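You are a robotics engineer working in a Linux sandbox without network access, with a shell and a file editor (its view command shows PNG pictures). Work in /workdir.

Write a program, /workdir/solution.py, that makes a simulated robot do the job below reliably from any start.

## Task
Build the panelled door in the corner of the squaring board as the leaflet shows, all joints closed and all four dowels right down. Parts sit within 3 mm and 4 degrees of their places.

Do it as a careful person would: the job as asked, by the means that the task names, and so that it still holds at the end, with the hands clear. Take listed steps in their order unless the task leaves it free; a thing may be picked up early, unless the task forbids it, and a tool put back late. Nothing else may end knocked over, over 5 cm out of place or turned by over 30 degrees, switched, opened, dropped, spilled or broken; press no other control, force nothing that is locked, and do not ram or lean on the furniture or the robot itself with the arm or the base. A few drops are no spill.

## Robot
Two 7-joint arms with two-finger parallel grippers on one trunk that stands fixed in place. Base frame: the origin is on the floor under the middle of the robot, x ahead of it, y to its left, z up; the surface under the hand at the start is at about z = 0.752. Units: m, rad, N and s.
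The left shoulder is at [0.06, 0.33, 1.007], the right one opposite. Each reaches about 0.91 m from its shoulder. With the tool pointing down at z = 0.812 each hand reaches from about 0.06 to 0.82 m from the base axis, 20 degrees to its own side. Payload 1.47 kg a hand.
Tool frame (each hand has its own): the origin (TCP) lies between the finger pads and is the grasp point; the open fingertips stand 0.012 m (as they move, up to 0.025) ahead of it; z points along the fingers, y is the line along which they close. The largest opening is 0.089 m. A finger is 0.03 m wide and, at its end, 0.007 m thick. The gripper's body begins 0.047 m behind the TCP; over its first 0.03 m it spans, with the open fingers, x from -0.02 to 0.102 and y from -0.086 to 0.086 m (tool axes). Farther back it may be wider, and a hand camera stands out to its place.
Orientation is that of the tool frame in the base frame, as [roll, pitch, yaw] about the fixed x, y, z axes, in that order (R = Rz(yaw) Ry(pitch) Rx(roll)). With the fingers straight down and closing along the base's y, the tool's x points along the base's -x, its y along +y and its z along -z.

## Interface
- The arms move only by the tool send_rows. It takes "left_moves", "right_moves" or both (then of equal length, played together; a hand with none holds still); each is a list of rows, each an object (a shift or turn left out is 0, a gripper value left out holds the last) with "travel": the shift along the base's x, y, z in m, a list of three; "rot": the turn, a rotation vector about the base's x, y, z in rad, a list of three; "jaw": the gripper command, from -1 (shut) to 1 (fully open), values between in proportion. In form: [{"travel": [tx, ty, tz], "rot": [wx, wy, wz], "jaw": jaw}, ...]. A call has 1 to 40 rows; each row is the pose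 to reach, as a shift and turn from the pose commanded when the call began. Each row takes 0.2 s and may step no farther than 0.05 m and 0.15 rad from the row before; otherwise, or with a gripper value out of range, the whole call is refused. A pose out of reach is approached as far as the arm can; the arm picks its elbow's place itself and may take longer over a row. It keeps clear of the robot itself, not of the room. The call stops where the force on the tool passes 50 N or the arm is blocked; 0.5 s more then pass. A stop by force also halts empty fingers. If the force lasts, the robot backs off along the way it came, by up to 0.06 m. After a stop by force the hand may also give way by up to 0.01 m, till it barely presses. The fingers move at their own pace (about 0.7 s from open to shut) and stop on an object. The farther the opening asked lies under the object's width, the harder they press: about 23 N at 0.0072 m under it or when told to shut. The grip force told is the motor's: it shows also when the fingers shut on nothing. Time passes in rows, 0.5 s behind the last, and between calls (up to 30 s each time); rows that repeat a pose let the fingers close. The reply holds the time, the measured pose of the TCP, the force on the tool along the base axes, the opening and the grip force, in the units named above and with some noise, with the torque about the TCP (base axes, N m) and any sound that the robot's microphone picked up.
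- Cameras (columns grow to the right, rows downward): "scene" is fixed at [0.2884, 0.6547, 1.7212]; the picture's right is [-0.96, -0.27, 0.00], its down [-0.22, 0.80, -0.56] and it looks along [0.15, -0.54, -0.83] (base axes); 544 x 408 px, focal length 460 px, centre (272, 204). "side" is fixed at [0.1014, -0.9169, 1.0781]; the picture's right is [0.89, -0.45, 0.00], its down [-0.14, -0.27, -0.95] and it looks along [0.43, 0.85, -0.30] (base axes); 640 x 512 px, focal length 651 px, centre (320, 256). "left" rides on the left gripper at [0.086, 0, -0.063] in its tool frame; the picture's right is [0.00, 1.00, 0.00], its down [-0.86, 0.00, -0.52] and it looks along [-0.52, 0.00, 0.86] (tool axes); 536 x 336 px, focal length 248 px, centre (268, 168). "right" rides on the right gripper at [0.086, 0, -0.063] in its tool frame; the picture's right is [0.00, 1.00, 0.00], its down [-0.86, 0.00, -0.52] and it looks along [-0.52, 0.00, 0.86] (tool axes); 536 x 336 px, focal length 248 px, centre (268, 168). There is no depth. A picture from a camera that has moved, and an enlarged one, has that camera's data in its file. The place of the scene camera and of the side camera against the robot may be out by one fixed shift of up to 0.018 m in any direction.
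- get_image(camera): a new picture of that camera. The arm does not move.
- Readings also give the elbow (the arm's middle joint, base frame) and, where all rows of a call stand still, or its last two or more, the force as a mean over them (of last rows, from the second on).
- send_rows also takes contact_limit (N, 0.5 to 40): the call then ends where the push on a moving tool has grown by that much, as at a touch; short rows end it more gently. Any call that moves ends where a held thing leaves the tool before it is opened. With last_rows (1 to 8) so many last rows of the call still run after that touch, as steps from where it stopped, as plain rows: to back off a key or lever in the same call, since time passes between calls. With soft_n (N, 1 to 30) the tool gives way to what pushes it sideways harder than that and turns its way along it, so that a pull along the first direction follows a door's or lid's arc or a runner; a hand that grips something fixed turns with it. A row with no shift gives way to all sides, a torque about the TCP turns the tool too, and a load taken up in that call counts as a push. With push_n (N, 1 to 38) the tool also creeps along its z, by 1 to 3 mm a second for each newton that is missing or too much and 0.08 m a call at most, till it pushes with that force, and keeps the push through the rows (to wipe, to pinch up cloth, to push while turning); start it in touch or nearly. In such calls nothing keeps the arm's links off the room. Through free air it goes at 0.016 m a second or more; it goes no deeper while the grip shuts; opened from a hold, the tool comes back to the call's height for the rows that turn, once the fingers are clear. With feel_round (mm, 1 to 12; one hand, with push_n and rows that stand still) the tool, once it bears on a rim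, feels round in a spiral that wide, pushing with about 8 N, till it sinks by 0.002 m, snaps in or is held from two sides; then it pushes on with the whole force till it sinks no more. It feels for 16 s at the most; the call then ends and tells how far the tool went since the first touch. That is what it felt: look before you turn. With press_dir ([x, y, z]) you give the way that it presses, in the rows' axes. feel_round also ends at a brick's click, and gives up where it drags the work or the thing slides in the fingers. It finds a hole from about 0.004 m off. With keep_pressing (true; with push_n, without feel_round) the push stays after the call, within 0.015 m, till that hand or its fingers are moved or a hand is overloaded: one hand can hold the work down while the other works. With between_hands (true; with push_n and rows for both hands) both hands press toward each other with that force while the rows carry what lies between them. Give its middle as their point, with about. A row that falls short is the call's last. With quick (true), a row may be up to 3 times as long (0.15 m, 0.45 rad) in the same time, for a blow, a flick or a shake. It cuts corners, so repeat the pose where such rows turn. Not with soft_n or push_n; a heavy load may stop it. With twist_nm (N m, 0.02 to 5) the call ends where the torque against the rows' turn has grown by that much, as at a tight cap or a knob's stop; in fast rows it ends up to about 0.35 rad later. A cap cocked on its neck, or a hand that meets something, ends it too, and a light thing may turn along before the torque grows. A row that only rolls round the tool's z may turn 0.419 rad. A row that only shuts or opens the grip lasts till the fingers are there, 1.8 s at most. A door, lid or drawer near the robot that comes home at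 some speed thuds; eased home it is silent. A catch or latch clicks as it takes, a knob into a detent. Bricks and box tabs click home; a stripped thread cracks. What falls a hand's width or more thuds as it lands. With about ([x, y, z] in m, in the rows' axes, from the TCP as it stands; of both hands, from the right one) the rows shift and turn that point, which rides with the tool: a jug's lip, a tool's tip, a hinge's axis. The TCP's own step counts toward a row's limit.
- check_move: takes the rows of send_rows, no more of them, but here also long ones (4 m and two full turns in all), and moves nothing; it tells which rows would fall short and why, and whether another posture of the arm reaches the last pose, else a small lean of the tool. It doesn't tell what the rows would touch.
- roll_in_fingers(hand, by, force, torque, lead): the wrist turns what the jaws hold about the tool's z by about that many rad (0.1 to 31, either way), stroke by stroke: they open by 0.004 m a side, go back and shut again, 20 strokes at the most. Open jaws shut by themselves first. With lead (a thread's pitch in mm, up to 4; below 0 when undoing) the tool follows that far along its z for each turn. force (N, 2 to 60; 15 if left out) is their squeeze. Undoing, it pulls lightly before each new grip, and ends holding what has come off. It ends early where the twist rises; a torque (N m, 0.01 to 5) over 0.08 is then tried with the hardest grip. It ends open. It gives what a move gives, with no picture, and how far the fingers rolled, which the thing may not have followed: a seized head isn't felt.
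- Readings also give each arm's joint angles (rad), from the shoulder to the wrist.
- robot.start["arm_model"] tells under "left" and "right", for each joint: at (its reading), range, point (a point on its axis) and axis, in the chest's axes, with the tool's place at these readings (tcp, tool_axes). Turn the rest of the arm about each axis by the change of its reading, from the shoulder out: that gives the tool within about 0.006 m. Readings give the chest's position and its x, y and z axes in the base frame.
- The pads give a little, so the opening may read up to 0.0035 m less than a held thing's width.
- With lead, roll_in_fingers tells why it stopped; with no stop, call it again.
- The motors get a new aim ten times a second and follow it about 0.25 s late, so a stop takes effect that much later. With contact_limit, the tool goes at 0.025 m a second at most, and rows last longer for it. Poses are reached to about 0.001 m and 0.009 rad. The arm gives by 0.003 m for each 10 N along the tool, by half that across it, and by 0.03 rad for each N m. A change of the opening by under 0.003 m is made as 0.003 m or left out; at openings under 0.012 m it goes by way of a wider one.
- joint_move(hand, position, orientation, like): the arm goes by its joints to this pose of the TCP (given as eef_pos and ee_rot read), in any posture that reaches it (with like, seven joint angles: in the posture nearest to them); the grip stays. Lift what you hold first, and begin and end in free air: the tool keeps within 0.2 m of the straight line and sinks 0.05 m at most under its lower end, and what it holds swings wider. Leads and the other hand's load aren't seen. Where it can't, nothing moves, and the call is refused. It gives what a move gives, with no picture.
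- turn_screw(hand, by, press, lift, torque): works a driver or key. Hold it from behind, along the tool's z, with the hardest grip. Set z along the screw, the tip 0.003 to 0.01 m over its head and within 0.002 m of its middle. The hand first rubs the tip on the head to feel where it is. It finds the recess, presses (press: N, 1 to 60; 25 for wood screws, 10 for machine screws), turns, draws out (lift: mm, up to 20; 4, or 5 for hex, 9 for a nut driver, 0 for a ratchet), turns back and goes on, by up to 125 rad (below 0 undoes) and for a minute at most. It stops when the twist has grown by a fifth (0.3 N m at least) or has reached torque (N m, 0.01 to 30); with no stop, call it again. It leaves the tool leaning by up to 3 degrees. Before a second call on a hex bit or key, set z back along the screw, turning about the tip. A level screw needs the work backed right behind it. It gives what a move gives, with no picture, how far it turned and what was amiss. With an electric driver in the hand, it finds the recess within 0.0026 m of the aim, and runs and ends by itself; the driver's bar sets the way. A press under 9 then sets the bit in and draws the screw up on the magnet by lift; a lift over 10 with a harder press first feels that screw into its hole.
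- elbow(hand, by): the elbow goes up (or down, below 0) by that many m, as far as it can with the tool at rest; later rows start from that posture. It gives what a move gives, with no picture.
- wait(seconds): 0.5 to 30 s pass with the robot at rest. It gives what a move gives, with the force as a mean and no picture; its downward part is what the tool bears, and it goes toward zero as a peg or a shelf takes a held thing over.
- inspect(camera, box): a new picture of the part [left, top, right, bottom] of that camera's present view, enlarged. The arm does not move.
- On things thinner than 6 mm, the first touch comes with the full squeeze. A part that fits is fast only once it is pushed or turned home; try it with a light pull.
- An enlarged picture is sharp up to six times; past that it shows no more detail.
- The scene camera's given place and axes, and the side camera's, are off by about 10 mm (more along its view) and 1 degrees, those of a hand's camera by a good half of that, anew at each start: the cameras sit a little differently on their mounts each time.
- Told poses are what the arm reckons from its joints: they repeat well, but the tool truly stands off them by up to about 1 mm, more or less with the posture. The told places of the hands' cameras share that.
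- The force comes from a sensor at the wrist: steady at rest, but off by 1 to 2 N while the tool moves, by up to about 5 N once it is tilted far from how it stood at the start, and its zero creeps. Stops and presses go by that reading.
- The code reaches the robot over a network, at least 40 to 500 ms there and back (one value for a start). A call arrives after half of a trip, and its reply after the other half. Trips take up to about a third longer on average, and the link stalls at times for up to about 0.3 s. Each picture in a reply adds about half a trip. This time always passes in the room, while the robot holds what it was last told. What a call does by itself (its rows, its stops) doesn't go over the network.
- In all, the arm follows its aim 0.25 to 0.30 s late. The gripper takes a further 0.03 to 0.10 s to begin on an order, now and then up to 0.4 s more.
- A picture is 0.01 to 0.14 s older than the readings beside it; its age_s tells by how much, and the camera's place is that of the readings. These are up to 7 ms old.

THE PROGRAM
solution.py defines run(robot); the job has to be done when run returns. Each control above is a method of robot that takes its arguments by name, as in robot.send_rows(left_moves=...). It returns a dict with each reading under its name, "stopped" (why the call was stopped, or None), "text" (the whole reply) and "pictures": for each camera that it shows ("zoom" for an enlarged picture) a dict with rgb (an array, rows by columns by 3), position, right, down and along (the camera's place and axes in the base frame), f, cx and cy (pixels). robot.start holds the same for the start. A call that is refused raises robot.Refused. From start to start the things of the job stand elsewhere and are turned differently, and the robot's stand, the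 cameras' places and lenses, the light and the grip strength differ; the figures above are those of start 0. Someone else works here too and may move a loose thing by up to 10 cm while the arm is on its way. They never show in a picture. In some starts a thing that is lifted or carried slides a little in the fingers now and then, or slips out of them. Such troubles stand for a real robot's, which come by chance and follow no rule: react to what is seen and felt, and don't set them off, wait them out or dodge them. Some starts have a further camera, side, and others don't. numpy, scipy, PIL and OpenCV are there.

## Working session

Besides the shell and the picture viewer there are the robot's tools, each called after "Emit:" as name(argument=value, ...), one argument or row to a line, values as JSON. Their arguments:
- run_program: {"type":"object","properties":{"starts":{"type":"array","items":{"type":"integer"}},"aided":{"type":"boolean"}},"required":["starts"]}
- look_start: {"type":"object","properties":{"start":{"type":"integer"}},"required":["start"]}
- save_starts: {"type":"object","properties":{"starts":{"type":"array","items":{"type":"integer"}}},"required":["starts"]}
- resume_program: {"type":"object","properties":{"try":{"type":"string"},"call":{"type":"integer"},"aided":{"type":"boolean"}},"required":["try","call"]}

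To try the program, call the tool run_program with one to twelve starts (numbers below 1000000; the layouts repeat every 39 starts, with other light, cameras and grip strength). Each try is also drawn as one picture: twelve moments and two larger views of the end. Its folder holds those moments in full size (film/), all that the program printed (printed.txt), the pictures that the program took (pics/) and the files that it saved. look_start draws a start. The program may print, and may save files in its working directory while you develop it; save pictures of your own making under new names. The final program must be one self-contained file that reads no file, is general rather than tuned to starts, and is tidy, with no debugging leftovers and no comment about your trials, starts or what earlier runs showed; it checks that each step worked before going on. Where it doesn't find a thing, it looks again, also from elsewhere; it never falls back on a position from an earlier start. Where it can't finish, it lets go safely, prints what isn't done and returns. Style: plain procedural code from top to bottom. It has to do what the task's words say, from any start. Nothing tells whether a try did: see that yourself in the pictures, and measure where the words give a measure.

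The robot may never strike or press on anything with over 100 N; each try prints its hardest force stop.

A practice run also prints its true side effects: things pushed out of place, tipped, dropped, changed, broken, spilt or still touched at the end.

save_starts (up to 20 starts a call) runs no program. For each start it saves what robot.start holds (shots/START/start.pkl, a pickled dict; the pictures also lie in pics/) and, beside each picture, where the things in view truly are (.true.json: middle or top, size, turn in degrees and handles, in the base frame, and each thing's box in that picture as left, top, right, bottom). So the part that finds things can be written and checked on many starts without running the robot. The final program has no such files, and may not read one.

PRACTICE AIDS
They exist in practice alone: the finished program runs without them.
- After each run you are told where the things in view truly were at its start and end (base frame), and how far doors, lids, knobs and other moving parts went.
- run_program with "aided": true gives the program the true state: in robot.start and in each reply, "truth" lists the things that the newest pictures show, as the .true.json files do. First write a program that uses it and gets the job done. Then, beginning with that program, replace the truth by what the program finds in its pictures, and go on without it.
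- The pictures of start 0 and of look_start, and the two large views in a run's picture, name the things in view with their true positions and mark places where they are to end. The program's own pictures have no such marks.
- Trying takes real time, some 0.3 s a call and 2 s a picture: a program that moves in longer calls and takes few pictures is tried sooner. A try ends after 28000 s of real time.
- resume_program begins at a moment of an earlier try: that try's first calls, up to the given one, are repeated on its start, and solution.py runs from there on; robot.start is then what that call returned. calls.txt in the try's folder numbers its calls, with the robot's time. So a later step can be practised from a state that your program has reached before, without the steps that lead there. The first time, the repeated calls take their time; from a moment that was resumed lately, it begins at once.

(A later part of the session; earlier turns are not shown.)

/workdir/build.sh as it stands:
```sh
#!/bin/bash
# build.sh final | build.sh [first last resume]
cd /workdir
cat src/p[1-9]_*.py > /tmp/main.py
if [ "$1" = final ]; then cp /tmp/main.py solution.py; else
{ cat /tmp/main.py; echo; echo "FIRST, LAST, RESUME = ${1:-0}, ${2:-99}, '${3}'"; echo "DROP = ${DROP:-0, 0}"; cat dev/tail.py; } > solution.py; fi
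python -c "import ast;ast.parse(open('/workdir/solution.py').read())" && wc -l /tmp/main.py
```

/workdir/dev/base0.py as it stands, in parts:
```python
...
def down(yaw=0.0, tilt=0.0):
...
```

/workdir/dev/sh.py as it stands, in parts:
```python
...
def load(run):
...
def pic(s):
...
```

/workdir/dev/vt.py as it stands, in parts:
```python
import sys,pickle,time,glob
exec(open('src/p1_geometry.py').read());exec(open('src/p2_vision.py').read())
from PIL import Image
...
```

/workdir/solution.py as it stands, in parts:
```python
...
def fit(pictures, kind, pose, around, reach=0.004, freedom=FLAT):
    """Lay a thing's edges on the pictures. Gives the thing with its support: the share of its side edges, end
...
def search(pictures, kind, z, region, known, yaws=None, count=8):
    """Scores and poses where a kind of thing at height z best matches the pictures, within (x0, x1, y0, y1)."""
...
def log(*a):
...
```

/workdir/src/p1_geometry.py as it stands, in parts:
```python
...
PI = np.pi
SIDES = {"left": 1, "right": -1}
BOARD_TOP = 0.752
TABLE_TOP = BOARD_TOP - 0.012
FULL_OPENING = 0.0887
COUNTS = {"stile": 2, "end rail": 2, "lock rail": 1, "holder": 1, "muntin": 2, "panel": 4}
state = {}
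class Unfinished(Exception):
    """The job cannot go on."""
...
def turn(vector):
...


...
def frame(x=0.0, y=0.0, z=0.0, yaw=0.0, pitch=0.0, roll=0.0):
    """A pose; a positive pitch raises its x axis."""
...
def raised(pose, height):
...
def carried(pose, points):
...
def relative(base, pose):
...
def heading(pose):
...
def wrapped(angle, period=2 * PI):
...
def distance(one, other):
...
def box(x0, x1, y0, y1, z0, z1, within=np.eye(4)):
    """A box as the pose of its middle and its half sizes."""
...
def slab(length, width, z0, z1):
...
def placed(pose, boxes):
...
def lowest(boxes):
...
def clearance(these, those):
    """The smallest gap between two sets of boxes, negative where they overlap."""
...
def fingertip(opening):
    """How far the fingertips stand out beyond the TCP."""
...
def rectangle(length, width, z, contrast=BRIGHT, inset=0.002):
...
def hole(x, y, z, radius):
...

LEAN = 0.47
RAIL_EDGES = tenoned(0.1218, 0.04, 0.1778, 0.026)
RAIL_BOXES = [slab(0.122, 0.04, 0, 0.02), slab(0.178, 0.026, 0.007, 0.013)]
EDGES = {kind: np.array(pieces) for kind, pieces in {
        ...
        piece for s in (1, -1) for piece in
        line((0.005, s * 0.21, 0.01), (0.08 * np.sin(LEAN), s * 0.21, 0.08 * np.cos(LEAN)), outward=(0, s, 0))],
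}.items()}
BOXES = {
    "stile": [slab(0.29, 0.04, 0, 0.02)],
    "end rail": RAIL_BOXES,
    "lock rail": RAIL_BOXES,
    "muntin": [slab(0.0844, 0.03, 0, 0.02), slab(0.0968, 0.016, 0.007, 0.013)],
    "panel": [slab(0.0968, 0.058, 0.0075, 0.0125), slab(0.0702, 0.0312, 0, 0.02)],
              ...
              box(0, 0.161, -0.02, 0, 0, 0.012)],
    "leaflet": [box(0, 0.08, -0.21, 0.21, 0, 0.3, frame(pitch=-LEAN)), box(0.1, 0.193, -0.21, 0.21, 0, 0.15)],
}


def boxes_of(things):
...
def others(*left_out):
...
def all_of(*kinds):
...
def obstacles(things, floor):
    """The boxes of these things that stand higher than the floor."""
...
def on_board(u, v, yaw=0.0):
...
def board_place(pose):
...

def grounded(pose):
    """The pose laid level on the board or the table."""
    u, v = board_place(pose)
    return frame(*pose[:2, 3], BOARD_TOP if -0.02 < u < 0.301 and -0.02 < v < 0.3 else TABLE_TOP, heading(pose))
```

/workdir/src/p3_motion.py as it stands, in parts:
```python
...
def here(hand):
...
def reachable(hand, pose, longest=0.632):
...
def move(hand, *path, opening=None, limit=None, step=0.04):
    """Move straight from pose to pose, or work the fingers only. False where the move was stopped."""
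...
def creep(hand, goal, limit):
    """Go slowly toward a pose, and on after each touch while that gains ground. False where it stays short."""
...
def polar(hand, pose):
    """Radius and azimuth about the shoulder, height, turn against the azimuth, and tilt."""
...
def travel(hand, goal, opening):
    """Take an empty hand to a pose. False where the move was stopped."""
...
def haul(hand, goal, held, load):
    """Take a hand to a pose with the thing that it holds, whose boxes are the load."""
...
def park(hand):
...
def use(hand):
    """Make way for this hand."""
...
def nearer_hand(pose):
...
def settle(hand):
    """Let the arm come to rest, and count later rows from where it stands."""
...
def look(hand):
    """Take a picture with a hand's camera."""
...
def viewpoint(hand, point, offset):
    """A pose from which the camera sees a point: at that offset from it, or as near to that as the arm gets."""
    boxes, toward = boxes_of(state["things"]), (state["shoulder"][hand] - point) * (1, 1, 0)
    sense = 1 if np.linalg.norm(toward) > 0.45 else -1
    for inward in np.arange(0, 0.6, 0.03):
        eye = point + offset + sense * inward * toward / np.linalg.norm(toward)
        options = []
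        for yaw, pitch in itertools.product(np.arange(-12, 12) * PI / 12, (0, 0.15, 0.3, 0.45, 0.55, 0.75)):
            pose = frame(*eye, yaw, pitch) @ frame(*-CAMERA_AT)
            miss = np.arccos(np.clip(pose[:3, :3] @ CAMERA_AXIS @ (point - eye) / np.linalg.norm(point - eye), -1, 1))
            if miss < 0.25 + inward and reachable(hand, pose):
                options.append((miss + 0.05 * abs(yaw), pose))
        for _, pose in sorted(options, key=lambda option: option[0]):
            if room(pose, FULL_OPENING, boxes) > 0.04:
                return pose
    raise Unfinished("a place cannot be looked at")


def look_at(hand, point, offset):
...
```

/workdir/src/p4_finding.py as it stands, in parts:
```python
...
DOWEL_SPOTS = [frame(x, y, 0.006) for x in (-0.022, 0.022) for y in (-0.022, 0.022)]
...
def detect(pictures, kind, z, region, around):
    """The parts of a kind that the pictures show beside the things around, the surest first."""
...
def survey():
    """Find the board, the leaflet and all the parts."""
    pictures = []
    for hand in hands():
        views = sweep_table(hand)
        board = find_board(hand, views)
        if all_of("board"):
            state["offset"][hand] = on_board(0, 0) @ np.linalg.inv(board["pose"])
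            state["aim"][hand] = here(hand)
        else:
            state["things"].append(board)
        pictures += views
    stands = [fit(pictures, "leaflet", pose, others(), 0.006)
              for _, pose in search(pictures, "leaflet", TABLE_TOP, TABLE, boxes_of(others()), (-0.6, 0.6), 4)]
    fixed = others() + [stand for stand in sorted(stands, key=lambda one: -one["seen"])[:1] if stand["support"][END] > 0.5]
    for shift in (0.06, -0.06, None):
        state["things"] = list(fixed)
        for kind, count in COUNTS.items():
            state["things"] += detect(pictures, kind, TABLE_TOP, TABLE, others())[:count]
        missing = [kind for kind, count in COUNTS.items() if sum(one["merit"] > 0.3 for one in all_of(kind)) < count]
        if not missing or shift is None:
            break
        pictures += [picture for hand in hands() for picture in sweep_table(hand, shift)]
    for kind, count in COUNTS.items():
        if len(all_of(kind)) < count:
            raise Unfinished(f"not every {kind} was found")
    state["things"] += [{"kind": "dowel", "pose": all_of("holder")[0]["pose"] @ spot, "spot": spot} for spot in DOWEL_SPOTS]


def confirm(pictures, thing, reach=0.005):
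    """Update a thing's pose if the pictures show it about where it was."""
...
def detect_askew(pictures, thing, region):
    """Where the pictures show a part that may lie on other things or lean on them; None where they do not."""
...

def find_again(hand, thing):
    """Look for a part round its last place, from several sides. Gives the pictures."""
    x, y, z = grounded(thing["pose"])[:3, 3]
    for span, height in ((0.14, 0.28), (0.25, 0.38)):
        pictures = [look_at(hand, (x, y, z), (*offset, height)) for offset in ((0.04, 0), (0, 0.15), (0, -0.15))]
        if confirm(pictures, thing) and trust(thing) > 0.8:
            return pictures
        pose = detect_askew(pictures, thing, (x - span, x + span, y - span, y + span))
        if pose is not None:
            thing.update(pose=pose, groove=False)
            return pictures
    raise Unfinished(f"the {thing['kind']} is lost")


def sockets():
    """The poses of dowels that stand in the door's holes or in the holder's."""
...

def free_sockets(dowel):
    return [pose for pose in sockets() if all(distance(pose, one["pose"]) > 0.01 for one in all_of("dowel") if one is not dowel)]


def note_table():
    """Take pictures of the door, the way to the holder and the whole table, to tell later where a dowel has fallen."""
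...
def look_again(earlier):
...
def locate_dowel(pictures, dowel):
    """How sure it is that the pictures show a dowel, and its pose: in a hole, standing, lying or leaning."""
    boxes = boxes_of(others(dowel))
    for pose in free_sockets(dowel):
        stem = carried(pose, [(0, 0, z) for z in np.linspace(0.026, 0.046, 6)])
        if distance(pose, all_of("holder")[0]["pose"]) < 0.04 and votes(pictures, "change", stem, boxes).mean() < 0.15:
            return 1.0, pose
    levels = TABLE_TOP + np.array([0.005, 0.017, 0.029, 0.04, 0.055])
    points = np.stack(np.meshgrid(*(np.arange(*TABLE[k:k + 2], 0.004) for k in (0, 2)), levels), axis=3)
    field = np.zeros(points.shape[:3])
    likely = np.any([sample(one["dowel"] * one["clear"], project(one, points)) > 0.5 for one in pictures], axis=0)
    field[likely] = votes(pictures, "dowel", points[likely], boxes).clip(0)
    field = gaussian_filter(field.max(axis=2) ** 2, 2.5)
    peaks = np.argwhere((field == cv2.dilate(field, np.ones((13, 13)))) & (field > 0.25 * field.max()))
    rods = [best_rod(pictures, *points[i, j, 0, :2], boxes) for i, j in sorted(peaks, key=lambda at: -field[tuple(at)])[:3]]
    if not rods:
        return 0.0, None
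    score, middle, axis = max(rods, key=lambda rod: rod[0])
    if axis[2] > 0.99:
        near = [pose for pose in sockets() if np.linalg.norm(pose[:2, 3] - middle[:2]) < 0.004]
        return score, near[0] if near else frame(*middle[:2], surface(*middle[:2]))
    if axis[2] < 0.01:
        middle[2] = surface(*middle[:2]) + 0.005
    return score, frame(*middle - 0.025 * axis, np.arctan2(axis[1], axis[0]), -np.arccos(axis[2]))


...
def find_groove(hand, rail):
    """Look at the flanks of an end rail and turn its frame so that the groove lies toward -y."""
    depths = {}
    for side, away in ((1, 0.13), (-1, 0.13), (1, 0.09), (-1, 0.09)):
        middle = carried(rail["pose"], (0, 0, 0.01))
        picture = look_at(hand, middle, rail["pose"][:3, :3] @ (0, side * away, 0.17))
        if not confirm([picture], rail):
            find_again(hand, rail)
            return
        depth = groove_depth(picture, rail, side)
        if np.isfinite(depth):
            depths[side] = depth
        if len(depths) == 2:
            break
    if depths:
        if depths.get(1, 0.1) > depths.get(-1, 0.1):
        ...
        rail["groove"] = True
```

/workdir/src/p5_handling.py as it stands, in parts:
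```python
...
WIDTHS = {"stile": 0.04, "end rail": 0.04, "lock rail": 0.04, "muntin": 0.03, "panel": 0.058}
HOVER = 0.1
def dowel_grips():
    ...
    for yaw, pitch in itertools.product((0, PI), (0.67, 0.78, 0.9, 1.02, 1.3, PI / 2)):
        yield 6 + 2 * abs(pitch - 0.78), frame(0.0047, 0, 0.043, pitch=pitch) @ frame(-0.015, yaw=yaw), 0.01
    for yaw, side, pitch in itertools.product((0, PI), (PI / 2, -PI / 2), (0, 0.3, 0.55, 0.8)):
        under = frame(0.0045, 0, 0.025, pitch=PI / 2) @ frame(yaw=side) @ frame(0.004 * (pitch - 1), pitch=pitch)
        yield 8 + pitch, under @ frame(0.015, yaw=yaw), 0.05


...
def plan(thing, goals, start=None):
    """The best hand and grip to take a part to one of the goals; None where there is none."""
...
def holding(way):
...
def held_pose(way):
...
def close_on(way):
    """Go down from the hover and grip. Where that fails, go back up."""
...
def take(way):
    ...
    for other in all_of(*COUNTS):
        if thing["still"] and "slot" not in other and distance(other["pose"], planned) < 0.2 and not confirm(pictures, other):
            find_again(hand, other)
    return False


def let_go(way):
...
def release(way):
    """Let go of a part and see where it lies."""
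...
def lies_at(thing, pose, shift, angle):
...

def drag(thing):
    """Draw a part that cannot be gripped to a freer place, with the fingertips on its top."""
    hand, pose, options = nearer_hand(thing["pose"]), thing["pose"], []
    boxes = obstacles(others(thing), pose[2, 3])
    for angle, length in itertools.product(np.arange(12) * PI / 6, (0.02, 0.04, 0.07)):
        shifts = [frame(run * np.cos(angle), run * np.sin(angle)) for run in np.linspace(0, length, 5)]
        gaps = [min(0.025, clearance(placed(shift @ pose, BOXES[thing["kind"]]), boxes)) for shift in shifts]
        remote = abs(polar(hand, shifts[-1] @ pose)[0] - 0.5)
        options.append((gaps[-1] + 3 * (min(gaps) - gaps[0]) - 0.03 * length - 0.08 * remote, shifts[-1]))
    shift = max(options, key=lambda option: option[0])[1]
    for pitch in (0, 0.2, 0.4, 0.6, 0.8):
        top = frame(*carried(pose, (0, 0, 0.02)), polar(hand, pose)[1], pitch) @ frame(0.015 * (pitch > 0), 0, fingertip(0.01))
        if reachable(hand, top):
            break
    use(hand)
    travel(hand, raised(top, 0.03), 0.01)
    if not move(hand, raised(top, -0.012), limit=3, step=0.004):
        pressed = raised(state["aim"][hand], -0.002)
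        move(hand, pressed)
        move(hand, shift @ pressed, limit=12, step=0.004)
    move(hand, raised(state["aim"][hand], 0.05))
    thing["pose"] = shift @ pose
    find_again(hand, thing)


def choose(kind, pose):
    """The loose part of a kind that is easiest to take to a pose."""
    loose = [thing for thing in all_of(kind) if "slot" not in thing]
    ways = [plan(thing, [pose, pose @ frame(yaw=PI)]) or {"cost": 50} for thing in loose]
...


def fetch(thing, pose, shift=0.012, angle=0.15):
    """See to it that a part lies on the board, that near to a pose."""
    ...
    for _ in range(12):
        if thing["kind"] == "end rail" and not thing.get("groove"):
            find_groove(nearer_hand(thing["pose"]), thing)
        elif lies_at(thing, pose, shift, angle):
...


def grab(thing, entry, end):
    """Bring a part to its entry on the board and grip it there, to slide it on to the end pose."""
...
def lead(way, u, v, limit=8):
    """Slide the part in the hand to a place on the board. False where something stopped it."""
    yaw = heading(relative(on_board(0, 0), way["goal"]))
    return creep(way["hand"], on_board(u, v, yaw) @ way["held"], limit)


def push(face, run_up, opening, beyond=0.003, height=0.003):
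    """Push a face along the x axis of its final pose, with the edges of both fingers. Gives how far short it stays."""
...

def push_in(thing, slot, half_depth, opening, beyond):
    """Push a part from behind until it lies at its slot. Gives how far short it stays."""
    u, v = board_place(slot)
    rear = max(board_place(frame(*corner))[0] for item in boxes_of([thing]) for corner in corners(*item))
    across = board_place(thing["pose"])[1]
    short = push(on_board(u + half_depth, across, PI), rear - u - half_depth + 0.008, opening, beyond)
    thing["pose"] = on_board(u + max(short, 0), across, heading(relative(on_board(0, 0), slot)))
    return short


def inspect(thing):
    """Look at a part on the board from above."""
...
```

```bash
cd /workdir && cp -r src dev/src_019 && python - <<'E'
# ---- p1: on-edge shapes
s=open('src/p1_geometry.py').read()
s=s.replace('''LEAN = 0.47
''','''LEAN = 0.47
ON_EDGE = {"stile": (0.29, 0.04), "end rail": (0.122, 0.04), "lock rail": (0.122, 0.04), "muntin": (0.0844, 0.03)}
''')
s=s.replace('''outward=(0, s, 0))],
}.items()}''','''outward=(0, s, 0))],
    **{kind + " on edge": rectangle(length, 0.02, height) for kind, (length, height) in ON_EDGE.items()},
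}.items()}''')
s=s.replace('''box(0.1, 0.193, -0.21, 0.21, 0, 0.15)],
}''','''box(0.1, 0.193, -0.21, 0.21, 0, 0.15)],
    **{kind + " on edge": [slab(length, 0.02, 0, height)] for kind, (length, height) in ON_EDGE.items()},
}''')
open('src/p1_geometry.py','w').write(s)

# ---- p3: viewpoint rises as it gives way
s=open('src/p3_motion.py').read()
s=s.replace('''        eye = point + offset + sense * inward * toward / np.linalg.norm(toward)
''','''        eye = point + offset + inward * (sense * toward / np.linalg.norm(toward) + (0, 0, 0.4 * (offset[2] < 0.2)))
''')
open('src/p3_motion.py','w').write(s)

# ---- p4
s=open('src/p4_finding.py').read()
s=s.replace('''def find_again(hand, thing):''','''def detect_on_edge(pictures, thing, region):
    """Where the pictures show a part that stands on its edge; None where they do not."""
    if thing["kind"] not in ON_EDGE:
        return None
    found = [one for z in (TABLE_TOP, BOARD_TOP) for one in detect(pictures, thing["kind"] + " on edge", z, region, others(thing))]
    lying = frame(0, 0.01, ON_EDGE[thing["kind"]][1] / 2, roll=PI / 2)
    return max(found, key=lambda one: one["merit"])["pose"] @ lying if found else None


def find_again(hand, thing):''')
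s=s.replace('''        pose = detect_askew(pictures, thing, (x - span, x + span, y - span, y + span))
        if pose is not None:
            thing.update(pose=pose, groove=False)
            return pictures
''','''        for method in (detect_askew, detect_on_edge):
            pose = method(pictures, thing, (x - span, x + span, y - span, y + span))
            if pose is not None:
                thing.update(pose=pose, groove=False)
                return pictures
''')
s=s.replace('''rail["pose"][:3, :3] @ (0, side * away, 0.17))''','''grounded(rail["pose"])[:3, :3] @ (0, side * away, 0.17))''')
open('src/p4_finding.py','w').write(s)

# ---- p5
s=open('src/p5_handling.py').read()
s=s.replace('''frame(0.0047, 0, 0.043, pitch=pitch)''','''frame(0.0038, 0, 0.043, pitch=pitch)''').replace('frame(0.0045, 0, 0.025, pitch=PI / 2)','frame(0.0038, 0, 0.025, pitch=PI / 2)')
s=s.replace('''        if thing["still"] and "slot" not in other and distance(other["pose"], planned) < 0.2 and not confirm(pictures, other):
            find_again(hand, other)''','''        if thing["still"] and not other.get("set") and distance(other["pose"], planned) < 0.2:
            if not confirm(pictures, other):
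                find_again(hand, other)''')
a=s.index('def drag(thing)');b=s.index('def choose(')
s=s[:a]+'''def drag(thing):
    """Draw a part that cannot be gripped to a freer place, with the fingertips on its top. One that stands on its
    edge is pushed over instead."""
    hand, pose, options = nearer_hand(thing["pose"]), thing["pose"], []
    boxes, on_edge = obstacles(others(thing), lowest(boxes_of([thing]))), pose[2, 2] < 0.5
    runs = ((PI / 2, -PI / 2), (0.055,)) if on_edge else (np.arange(12) * PI / 6, (0.02, 0.04, 0.07))
    for angle, length in itertools.product(*runs):
        shifts = [frame(*run * turn((0, 0, heading(pose) + angle))[:, 0]) for run in np.linspace(0, length, 5)]
        gaps = [min(0.025, clearance(placed(shift @ pose, BOXES[thing["kind"]]), boxes)) for shift in shifts]
        remote = abs(polar(hand, shifts[-1] @ pose)[0] - 0.5)
        options.append((gaps[-1] + 3 * (min(gaps) - gaps[0]) - 0.03 * length - 0.08 * remote, shifts[-1]))
    shift = max(options, key=lambda option: option[0])[1]
    spot = carried(pose, (0, 0, 0.01)) + (0, 0, WIDTHS[thing["kind"]] / 2 if on_edge else 0.01) - 0.6 * on_edge * shift[:3, 3]
    for pitch in (0, 0.2, 0.4, 0.6, 0.8):
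        top = frame(*spot, polar(hand, pose)[1], pitch) @ frame(0.015 * (pitch > 0), 0, fingertip(0.01))
        if reachable(hand, top):
            break
    use(hand)
    travel(hand, raised(top, 0.03), 0.01)
    if not move(hand, raised(top, -0.009), limit=3, step=0.004):
        move(hand, raised(state["aim"][hand], -0.002))
    move(hand, shift @ state["aim"][hand], limit=12, step=0.004)
    move(hand, raised(state["aim"][hand], 0.05))
    thing["pose"] = shift @ pose
    find_again(hand, thing)


'''+s[b:]
s=s.replace('''        if thing["kind"] == "end rail" and not thing.get("groove"):
            find_groove''','''        if thing["pose"][2, 2] < 0.5:
            drag(thing)
        elif thing["kind"] == "end rail" and not thing.get("groove"):
            find_groove''')
open('src/p5_handling.py','w').write(s)
E
cat > src/p6_job.py <<'E'


# ---------------------------------------------------------------- the frame and the panels

def set_first_stile(stile, slot, attempt):
    """Lay the stile on the board, push it to the far fence and then along it into the corner."""
    if not lies_at(stile, slot, 0.025, 0.1):
        fetch(stile, on_board(0.22, 0.156, PI / 2), 0.006, 0.06)
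    if push_in(stile, slot, 0.07, 0.003) < 0.004:
        u, v = board_place(stile["pose"])
        short = push(on_board(0.022, 0.29, -PI / 2), v - 0.145 + 0.008, 0.01, height=0.01)
        stile["pose"] = on_board(u, 0.145 + max(short, 0), PI / 2)
        push_in(stile, slot, 0.07, 0.003)
    inspect(stile)
    return lies_at(stile, slot, 0.0025, 0.02)


def set_rail(rail, slot, attempt):
    """Slide a rail's tenon into the first stile. The left rail is lined up by the fence."""
    lane = board_place(slot)[1]
    way = grab(rail, on_board(0.15, np.clip(lane, 0.045, 0.26), board_heading(slot)), slot)
    if lane < 0.03:
        lead(way, 0.14, lane + 0.008)
        lead(way, 0.14, lane - 0.003, 4)
        lane = board_place(held_pose(way))[1]
    for offset in (0.0003, 0.002, -0.0015, 0.004):
        lead(way, 0.136, lane + offset)
        lead(way, 0.098, lane + offset)
        if board_place(held_pose(way))[0] < 0.104 or not holding(way):
            break
    else:
        lead(way, 0.15, lane + offset)
    release(way)
    return lies_at(rail, slot, 0.004, 0.05)


def enter_bay(way, v):
    """Slide a panel or muntin in between the rails. A muntin first eases their tenons apart with its own."""
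    lead(way, 0.226, v)
    if way["thing"]["kind"] == "panel":
        return lead(way, 0.165, v)
    if not (lead(way, 0.205, v + 0.001) and lead(way, 0.181, v + 0.001)):
        return False
    for offset in (-0.0015, 0.0055, 0.0018):
        lead(way, 0.181, v + offset, 4)
    return lead(way, 0.165, v + 0.0018) and lead(way, 0.14, v + 0.0008)


def in_bay(thing, v):
    u, across, height = relative(on_board(0, 0), thing["pose"])[:3, 3]
    return u < 0.172 and abs(across - v) < 0.005 and height < 0.003


def set_in_bay(thing, slot, attempt):
    """Start a panel or muntin in the rails' grooves and push it home."""
    u, v = board_place(slot)
    if not in_bay(thing, v):
        way = grab(thing, on_board(0.235, v, PI / 2), on_board(0.165 if thing["kind"] == "panel" else 0.14, v, PI / 2))
        for offset in (0.0005, 0.0025, -0.0012, 0.0045):
            if enter_bay(way, v + offset) or not holding(way):
                break
            lead(way, 0.23, v + offset)
        release(way)
    if in_bay(thing, v):
        push_in(thing, slot, 0.05, 0.0)
        inspect(thing)
    return lies_at(thing, slot, 0.005, 0.06) and board_place(thing["pose"])[0] < u + 0.002


def square_up():
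    """Push the frame against the left fence."""
    push(on_board(0.101, 0.29, -PI / 2), 0.018, 0.07, 0.004, 0.01)


def set_second_stile(stile, slot, attempt):
    """Start the stile on the three tenons and push it home."""
    entry, lane = on_board(0.24, 0.145, -PI / 2), 0.145 + (0.0005, 0.002, -0.001, 0.0035, -0.0025)[attempt % 5]
    if not lies_at(stile, on_board(0.205, 0.145, -PI / 2), 0.026, 0.05):
        fetch(stile, entry)
    square_up()
    way = grab(stile, stile["pose"], on_board(0.214, 0.145, -PI / 2))
    lead(way, 0.22, lane)
    lead(way, 0.214, lane)
    release(way)
    if push_in(stile, slot, 0.07, 0.003) < 0.004:
        square_up()
        push_in(stile, slot, 0.07, 0.003)
    inspect(stile)
    return lies_at(stile, slot, 0.003, 0.02)


def seat_door():
    """Push the whole door into the corner."""
    square_up()
    push(on_board(0.202, 0.145, PI), 0.016, 0.07)


# ---------------------------------------------------------------- the dowels

def find_dowel(dowel):
    """Find a dowel by what has changed near the door, or else on the whole table. A shifted door is seated first."""
    near, wide = state["earlier"]
    pictures = [look_again(earlier) for earlier in near]
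    for stile in all_of("stile"):
        then, now = (fit(views, "stile", stile["pose"], others(stile, dowel), 0.008)["pose"] for views in (near, pictures))
        if distance(then, now) > 0.0012:
            seat_door()
            pictures = [look_again(earlier) for earlier in near]
            break
    score, pose = locate_dowel(pictures, dowel)
    if score < 0.5:
        score, pose = locate_dowel(pictures + [look_again(earlier) for earlier in wide], dowel)
    if score < 0.25:
        raise Unfinished("a dowel is lost")
    dowel["pose"] = pose


def entries(socket):
    """The poses in which a dowel may be let go in a hole."""
    return [socket @ frame(z=0.006, yaw=yaw) for yaw in np.arange(12) * PI / 6]


def plan_dowel(dowel, socket):
    """A way to a hole, or else to a free hole or the door's top, from where the dowel can be taken on."""
    rests = [on_board(0.101, 0.145, yaw) @ frame(-0.025, 0, 0.0265, pitch=-PI / 2) for yaw in np.arange(4) * PI / 2]
    either_end_up = [dowel["pose"], dowel["pose"] @ frame(z=0.05, roll=PI)][:1 + (dowel["pose"][2, 2] < 0.3)]
    for stop in [socket] + free_sockets(None) + rests:
        if stop is socket or plan(dowel, entries(socket), stop):
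            ways = [plan(dowel, entries(stop) if stop[2, 2] > 0.5 else [stop], pose) for pose in either_end_up]
            if any(ways):
                best = np.argmin([way["cost"] if way else np.inf for way in ways])
                dowel["pose"] = either_end_up[best]
                return ways[best]
    raise Unfinished("a dowel cannot be taken to its hole")


def take_dowel(way):
    """Look that the holder is still in its place and grip a dowel. Where that fails, find out where it is now."""
    hand, dowel, holder = way["hand"], way["thing"], all_of("holder")[0]
    planned, hover = dowel["pose"], dowel["pose"] @ way["grip"] @ frame(z=HOVER)
    use(hand)
    travel(hand, hover, FULL_OPENING)
    stored = [(one, relative(holder["pose"], one["pose"])) for one in all_of("dowel") if in_holder(one["pose"])]
    if in_holder(planned):
        if not confirm([look(hand)], holder):
            find_again(hand, holder)
        for one, spot in stored:
            one["pose"] = holder["pose"] @ spot
        if distance(planned, dowel["pose"]) > 0.005 or distance(here(hand), hover) > 0.01:
            return False
    else:
        settle(hand)
    if close_on(way):
        return True
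    find_dowel(dowel)
    return False


def drop_in(way):
    """Carry the dowel in the hand to its hole, feel for the hole and let the dowel down into it."""
    hand, dowel, goal = way["hand"], way["thing"], way["goal"] @ way["held"]
    if move(hand, raised(state["aim"][hand], 0.035)) and holding(way):
        haul(hand, raised(goal, 0.028), dowel, placed(np.linalg.inv(way["held"]), BOXES["dowel"]))
        settle(hand)
    for x, y in ((0, 0), (1, 0), (-1, 0), (0, 1), (0, -1), (2, 0), (-2, 0), (3, 0), (-3, 0), (4, 0), (-4, 0)):
        height = here(hand)[2, 3] - goal[2, 3]
        if not holding(way) or height < 0.009:
            break
        shift = frame(*turn((0, 0, heading(goal))) @ (0.0025 * x, 0.0025 * y, 0))
        if x or y:
            move(hand, raised(state["aim"][hand], 0.006), raised(shift @ goal, height + 0.006))
        move(hand, shift @ goal, limit=5, step=0.004)
    entered = holding(way) and way["goal"][2, 2] > 0.5 and distance(held_pose(way), way["goal"]) < 0.014
    dowel["pose"] = raised(way["goal"], -0.006) if entered else grounded(held_pose(way))
    let_go(way)
    if not entered:
        find_dowel(dowel)


def press_down(dowel):
    """Press on a dowel with the fingertips. True where its top is felt at the right height."""
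    way = plan(dowel, [dowel["pose"]])
    if way is None:
        return False
    hand, lean = way["hand"], np.arccos(min(1, way["held"][2, 2]))
    top = raised(way["goal"] @ way["held"], 0.018 + 0.004 * np.tan(lean)) @ frame(z=fingertip(0) - fingertip(0.01))
    use(hand)
    travel(hand, raised(top, 0.03), 0.0)
    move(hand, raised(top, -0.006), limit=6, step=0.004)
    proud = here(hand)[2, 3] - top[2, 3]
    move(hand, raised(top, 0.04))
    return -0.004 < proud < 0.0025


def set_dowel(dowel, socket, attempt):
    """Put a dowel into its hole and press it right down."""
    if "earlier" not in state:
        note_table()
    for _ in range(4):
        if distance(dowel["pose"], socket) < 0.004:
            if press_down(dowel):
                return True
            find_dowel(dowel)
        else:
            way = plan_dowel(dowel, socket)
            if take_dowel(way):
                drop_in(way)
    return False


# ---------------------------------------------------------------- the job

SLOTS = {
    "the first stile": (set_first_stile, "stile", 0.02, 0.145, PI / 2),
    "the left rail": (set_rail, "end rail", 0.101, 0.02, PI),
    "the right rail": (set_rail, "end rail", 0.101, 0.27, 0.0),
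    "the lock rail": (set_rail, "lock rail", 0.101, 0.145, 0.0),
    "the far left panel": (set_in_bay, "panel", 0.063, 0.0825, PI / 2),
    "the far right panel": (set_in_bay, "panel", 0.063, 0.2075, PI / 2),
    "the left muntin": (set_in_bay, "muntin", 0.101, 0.0825, PI / 2),
    "the right muntin": (set_in_bay, "muntin", 0.101, 0.2075, PI / 2),
    "the near left panel": (set_in_bay, "panel", 0.139, 0.0825, PI / 2),
    "the near right panel": (set_in_bay, "panel", 0.139, 0.2075, PI / 2),
    "the second stile": (set_second_stile, "stile", 0.182, 0.145, -PI / 2),
    "the near right dowel": (set_dowel, "dowel", 0.177, 0.27, 0.0),
    "the far right dowel": (set_dowel, "dowel", 0.025, 0.27, 0.0),
    "the near left dowel": (set_dowel, "dowel", 0.177, 0.02, 0.0),
    "the far left dowel": (set_dowel, "dowel", 0.025, 0.02, 0.0),
}


def open_slots():
    filled = [thing["slot"] for thing in state["things"] if thing.get("set")]
    return [name for name in SLOTS if name not in filled]


def fill(name):
    """Make one attempt at a slot, with the part that was chosen for it."""
    step, kind, u, v, yaw = SLOTS[name]
    chosen = [thing for thing in all_of(kind) if thing.get("slot") == name]
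    thing = chosen[0] if chosen else choose(kind, on_board(u if kind == "dowel" else 0.235, v, yaw))
    thing.update(slot=name, attempts=thing.get("attempts", 0) + 1)
    if thing["attempts"] > 6:
        raise Unfinished(f"{name} does not go into its place")
    thing["set"] = step(thing, on_board(u, v, yaw), thing["attempts"] - 1)


def review():
    """Look over the door. A part that has been moved out of its slot counts as loose again."""
    hand = state["active"]
    picture = look_at(hand, on_board(0.101, 0.145)[:3, 3], (0.04, 0, 0.27))
    for thing in [one for one in all_of(*COUNTS) if one.get("set")]:
        seen = fit([picture], thing["kind"], thing["pose"], others(thing), 0.003)
        side, end, holes = np.nan_to_num(seen["support"], nan=1.0)
        if min(side, end, holes) < 0.2:
            find_again(hand, thing)
            thing["set"] = lies_at(thing, on_board(*SLOTS[thing["slot"]][2:]), 0.008, 0.1)


def check_door():
    """Seat the door once more, and look at its frame."""
    seat_door()
    middle = on_board(0.101, 0.145)
    pictures = [look_at(nearer_hand(middle), middle[:3, 3], (0.04, side, 0.27)) for side in (0.07, -0.07)]
    for thing in all_of("stile", "end rail", "lock rail", "muntin"):
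        if not (confirm(pictures, thing, 0.003) and lies_at(thing, on_board(*SLOTS[thing["slot"]][2:]), 0.0035, 0.06)):
            print(f"At the end {thing['slot']} was not seen in its place.")


def begin(robot):
    state.clear()
    state.update(robot=robot, reply=robot.start, things=[], way=None, active="right",
                 mount={hand: np.eye(4) for hand in SIDES}, offset={hand: np.eye(4) for hand in SIDES},
                 opening={hand: FULL_OPENING for hand in SIDES})
    state["aim"] = {hand: here(hand) for hand in SIDES}
    state["shoulder"] = {hand: np.add(robot.start["chest position"], robot.start["arm_model"][hand]["point"][0])
                         for hand in SIDES}


def clear_away():
    """Set down whatever is held and take the hands away."""
    hand, way = state["active"], state["way"]
    if way:
        move(hand, raised(state["aim"][hand], min(0, TABLE_TOP - held_pose(way)[2, 3])), limit=3)
        let_go(way)
    park(hand)


def run(robot):
    begin(robot)
    try:
        park("left")
        survey()
        while open_slots():
            fill(open_slots()[0])
            if "earlier" not in state:
                review()
        check_door()
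    except (Unfinished, robot.Refused) as trouble:
        print(f"Stopped: {trouble}. Not done: {', '.join(open_slots()) or 'the last check'}.")
    clear_away()
E
python - <<'E'
s=open('/workdir/src/p1_geometry.py').read()
s=s.replace('''def grounded(pose):''','''def board_heading(pose):
    return heading(relative(on_board(0, 0), pose))


def grounded(pose):''')
open('/workdir/src/p1_geometry.py','w').write(s)
s=open('/workdir/src/p5_handling.py').read()
s=s.replace('''    yaw = heading(relative(on_board(0, 0), way["goal"]))
    return creep(way["hand"], on_board(u, v, yaw) @ way["held"], limit)''','''    return creep(way["hand"], on_board(u, v, board_heading(way["goal"])) @ way["held"], limit)''')
s=s.replace('''def push_in(thing, slot, half_depth, opening, beyond):''','''def push_in(thing, slot, opening, beyond):''')
s=s.replace('''    u, v = board_place(slot)
    rear =''','''    u, half_depth = board_place(slot)[0], WIDTHS[thing["kind"]] / 2
    rear =''')
s=s.replace('across, heading(relative(on_board(0, 0), slot)))','across, board_heading(slot))')
open('/workdir/src/p5_handling.py','w').write(s)
s=open('/workdir/src/p4_finding.py').read()
s=s.replace('''all_of("holder")[0]["pose"] @ spot, "spot": spot} for spot in DOWEL_SPOTS]''','''pose} for pose in sockets()[4:]]''')
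s=s.replace('''def free_sockets(dowel):''','''def in_holder(pose):
    return any(distance(pose, socket) < 0.002 for socket in sockets()[4:])


def free_sockets(dowel):''')
s=s.replace('''if distance(pose, all_of("holder")[0]["pose"]) < 0.04 and votes''','''if in_holder(pose) and votes''')
open('/workdir/src/p4_finding.py','w').write(s)
E
./build.sh final; grep -n '"spot"\|STEPS' solution.py
cat > dev/fa.py <<'E'
# offline find_again over logged cases
import os;os.environ['OMP_NUM_THREADS']=os.environ['OPENBLAS_NUM_THREADS']='1'
exec(open('/workdir/dev/sh.py').read().split("if __name__")[0])
from multiprocessing import Pool
cv2.setNumThreads(1)
KN = {'door stile': 'stile', 'end rail': 'end rail', 'lock rail': 'lock rail', 'short muntin': 'muntin', 'raised panel': 'panel', 'peg holder': 'holder'}
def cases(run):
    L=open(f'/workdir/runs/{run}/log.txt').read().split('\n');out=[]
    for i,l in enumerate(L):
        if '>find_again' in l:
            j=next((k for k in range(i+1,len(L)) if '<find_again' in L[k]),len(L))
            out.append((run,l.split("'")[3],l.split("'")[5],[int(m.group(1)) for x in L[i:j] for m in [re.search(r'#(\d+) picture',x)] if m]))
    return out
def one(c):
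    run,kind,where,N=c;S=load(run)
    if len(N)<3: return None
    P=[pic(S[n]) for n in N];state['things']=P[0]['things']
    x,y=np.array(where.strip('B()').split()[:2],float)/1e3
    at=on_board(x,y)[:2,3] if where[0]=='B' else np.array([x,y])
    thing=min(all_of(kind),key=lambda t:np.linalg.norm(t['pose'][:2,3]-at))
    T={tuple(q['centre']):q for p in P for q in p['truth'] if KN.get(q['name'])==kind}
    T=[q for q in T.values() if all(np.linalg.norm(q['centre'][:2]-o['pose'][:2,3])>.008 for o in all_of(kind) if o is not thing)]
    it=iter(P);n=[0]
    def la(*a): n[0]+=1;return next(it)
    globals()['look_at']=la;t=time.time()
    try: find_again('left',thing)
    except (Unfinished,RuntimeError,StopIteration): return '%s %d %s LOST %s'%(run,N[0],kind,[(q['centre'],q['tilt']) for q in T])
    p=thing['pose'];c=carried(p,(0,0,.01 if kind!='holder' else .012))
    if not T: return '%s %d %s no truth'%(run,N[0],kind)
    q=min(T,key=lambda q:np.linalg.norm(q['centre']-c));e=(q['centre']-c)*1e3
    ya=np.degrees(wrapped(np.radians(q['yaw']+90*('rail' in kind))-heading(p),{'stile':2*PI,'holder':PI/2}.get(kind,PI)))
    ti=np.degrees(np.arccos(min(1,p[2,2])))
    return '%s %d %s views %d err %s yaw %.0f tilt %.0f/%s %.0fs %s'%(run,N[0],kind,n[0],np.round(e),ya,ti,q['tilt'],time.time()-t,'BAD' if np.abs(e).max()>4 or abs(ya)>4 else '')
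R=[r.split('/')[-1] for r in sorted(glob.glob('/workdir/runs/'+sys.argv[1]))]
with Pool(2) as p:
    for r in p.imap(one,[c for r in R for c in cases(r)]):
        if r: print(r,flush=True)
E
timeout 570 python dev/fa.py '019_start*'
```

```text
1519 /tmp/main.py
019_start10 78 stile views 3 err [-1.  0.  0.] yaw -0 tilt 0/0 0s 
019_start10 152 end rail views 3 err [-1.  1.  0.] yaw 0 tilt 0/0 6s 
019_start10 186 end rail views 3 err [-1.  1.  0.] yaw -1 tilt 0/0 0s 
019_start10 210 end rail views 3 err [-1.  1.  0.] yaw -0 tilt 0/0 0s 
019_start10 332 panel views 3 err [-1.  0.  0.] yaw -0 tilt 0/0 7s 
019_start10 589 stile views 3 err [-1.  0. -0.] yaw 0 tilt 14/16 19s 
019_start11 78 stile views 3 err [-0. -1.  0.] yaw -1 tilt 0/0 9s 
019_start12 135 stile views 3 err [-3. -2. -7.] yaw 1 tilt 3/0 31s BAD
019_start14 78 stile views 3 err [-0. -0.  0.] yaw -0 tilt 0/0 10s 
019_start15 79 stile views 3 err [-0.  1.  0.] yaw -0 tilt 0/0 9s 
019_start15 166 end rail views 3 err [-1.  0.  0.] yaw 0 tilt 0/0 5s 
019_start15 334 panel views 3 err [0. 0. 0.] yaw 0 tilt 0/0 7s 
019_start17 226 panel views 3 err [0. 1. 1.] yaw 0 tilt 8/8 7s 
019_start17 324 muntin views 3 err [0. 0. 0.] yaw 0 tilt 0/0 5s 
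019_start17 433 panel views 3 err [-0.  0.  0.] yaw 0 tilt 0/0 7s 
019_start17 494 panel views 3 err [-1.  1.  0.] yaw 0 tilt 0/0 7s 
019_start18 102 stile views 3 err [ 1. -1.  0.] yaw 0 tilt 0/0 9s 
019_start18 130 stile views 3 err [ 1. -1.  0.] yaw 0 tilt 0/0 10s 
019_start18 270 lock rail views 3 err [-0. -1. -0.] yaw 0 tilt 1/0 13s 
019_start18 359 panel views 3 err [-0. -2.  1.] yaw 1 tilt 14/14 7s 
019_start18 420 muntin views 3 err [ 4. -3.  0.] yaw 0 tilt 38/90 18s 
019_start18 436 muntin views 3 err [ 3. -4.  1.] yaw 0 tilt 36/90 19s BAD
019_start18 457 muntin views 3 err [ 5. -3.  0.] yaw -0 tilt 40/90 20s BAD
019_start18 478 muntin views 3 err [ 5. -3.  0.] yaw 0 tilt 40/90 20s BAD
019_start18 499 muntin views 3 err [-0. -1.  0.] yaw -0 tilt 90/90 20s 
019_start18 532 muntin views 3 err [-0. -2.  0.] yaw -0 tilt 0/0 5s 
019_start19 81 stile views 3 err [ 1. -1. -1.] yaw -0 tilt 2/2 8s 
019_start19 168 end rail views 3 err [1. 1. 0.] yaw 45 tilt 90/90 19s BAD
019_start42 129 end rail views 3 err [-1.  1.  0.] yaw 0 tilt 3/3 5s 
019_start42 199 end rail views 3 err [-1.  2.  1.] yaw -0 tilt 6/6 5s 
019_start42 329 panel views 3 err [-0.  0.  0.] yaw -0 tilt 0/0 6s 
019_start45 79 stile views 3 err [ 2. -0.  0.] yaw 0 tilt 0/0 7s 
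019_start45 191 end rail views 3 err [ 2. -0.  0.] yaw 2 tilt 15/15 10s 
```

```bash
cd /workdir && ls && ls dev src runs 2>/dev/null | head -100 && wc -l src/* && cat build.sh
```

```text
build.sh
dev
pics
runs
shots
solution.py
src
start0
dev:
ba0.pkl
ba0.py
base0.py
base1.py
cal.pkl
cb.py
dl.sh
door.py
dt.py
fa.py
fb.py
fd.py
fit0.py
layouts.pkl
lg.sh
m0.py
mont.py
objs.pkl
ortho.py
ov.sh
pt.py
sh.py
slide.py
src_019
t1.py
tail.py
v015.py
vt.py
vt1.py
vt2.py
vt3.py

runs:
002_start0
003_start0
004_start0
005_start0
006_start0
007_start0
008_start0
009_start0
010_start0
011_start0
012_start1
012_start10
012_start11
012_start13
012_start2
012_start3
012_start4
012_start5
012_start6
012_start7
012_start8
012_start9
013_start0
013_start1
013_start2
014_start0
014_start1
015_start2
015_start3
015_start4
015_start5
015_start6
015_start7
015_start8
015_start9
016_start7
017_start7
018_start7
019_start10
019_start11
019_start12
019_start13
019_start14
019_start15
019_start16
019_start17
019_start18
019_start19
019_start42
019_start45

src:
p1_geometry.py
p2_vision.py
p3_motion.py
p4_finding.py
p5_handling.py
p6_job.py
  272 src/p1_geometry.py
  245 src/p2_vision.py
  196 src/p3_motion.py
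  238 src/p4_finding.py
  267 src/p5_handling.py
  301 src/p6_job.py
 1519 total
#!/bin/bash
# build.sh final | build.sh [first last resume]
cd /workdir
cat src/p[1-9]_*.py > /tmp/main.py
if [ "$1" = final ]; then cp /tmp/main.py solution.py; else
{ cat /tmp/main.py; echo; echo "FIRST, LAST, RESUME = ${1:-0}, ${2:-99}, '${3}'"; echo "DROP = ${DROP:-0, 0}"; cat dev/tail.py; } > solution.py; fi
python -c "import ast;ast.parse(open('/workdir/solution.py').read())" && wc -l /tmp/main.py
```

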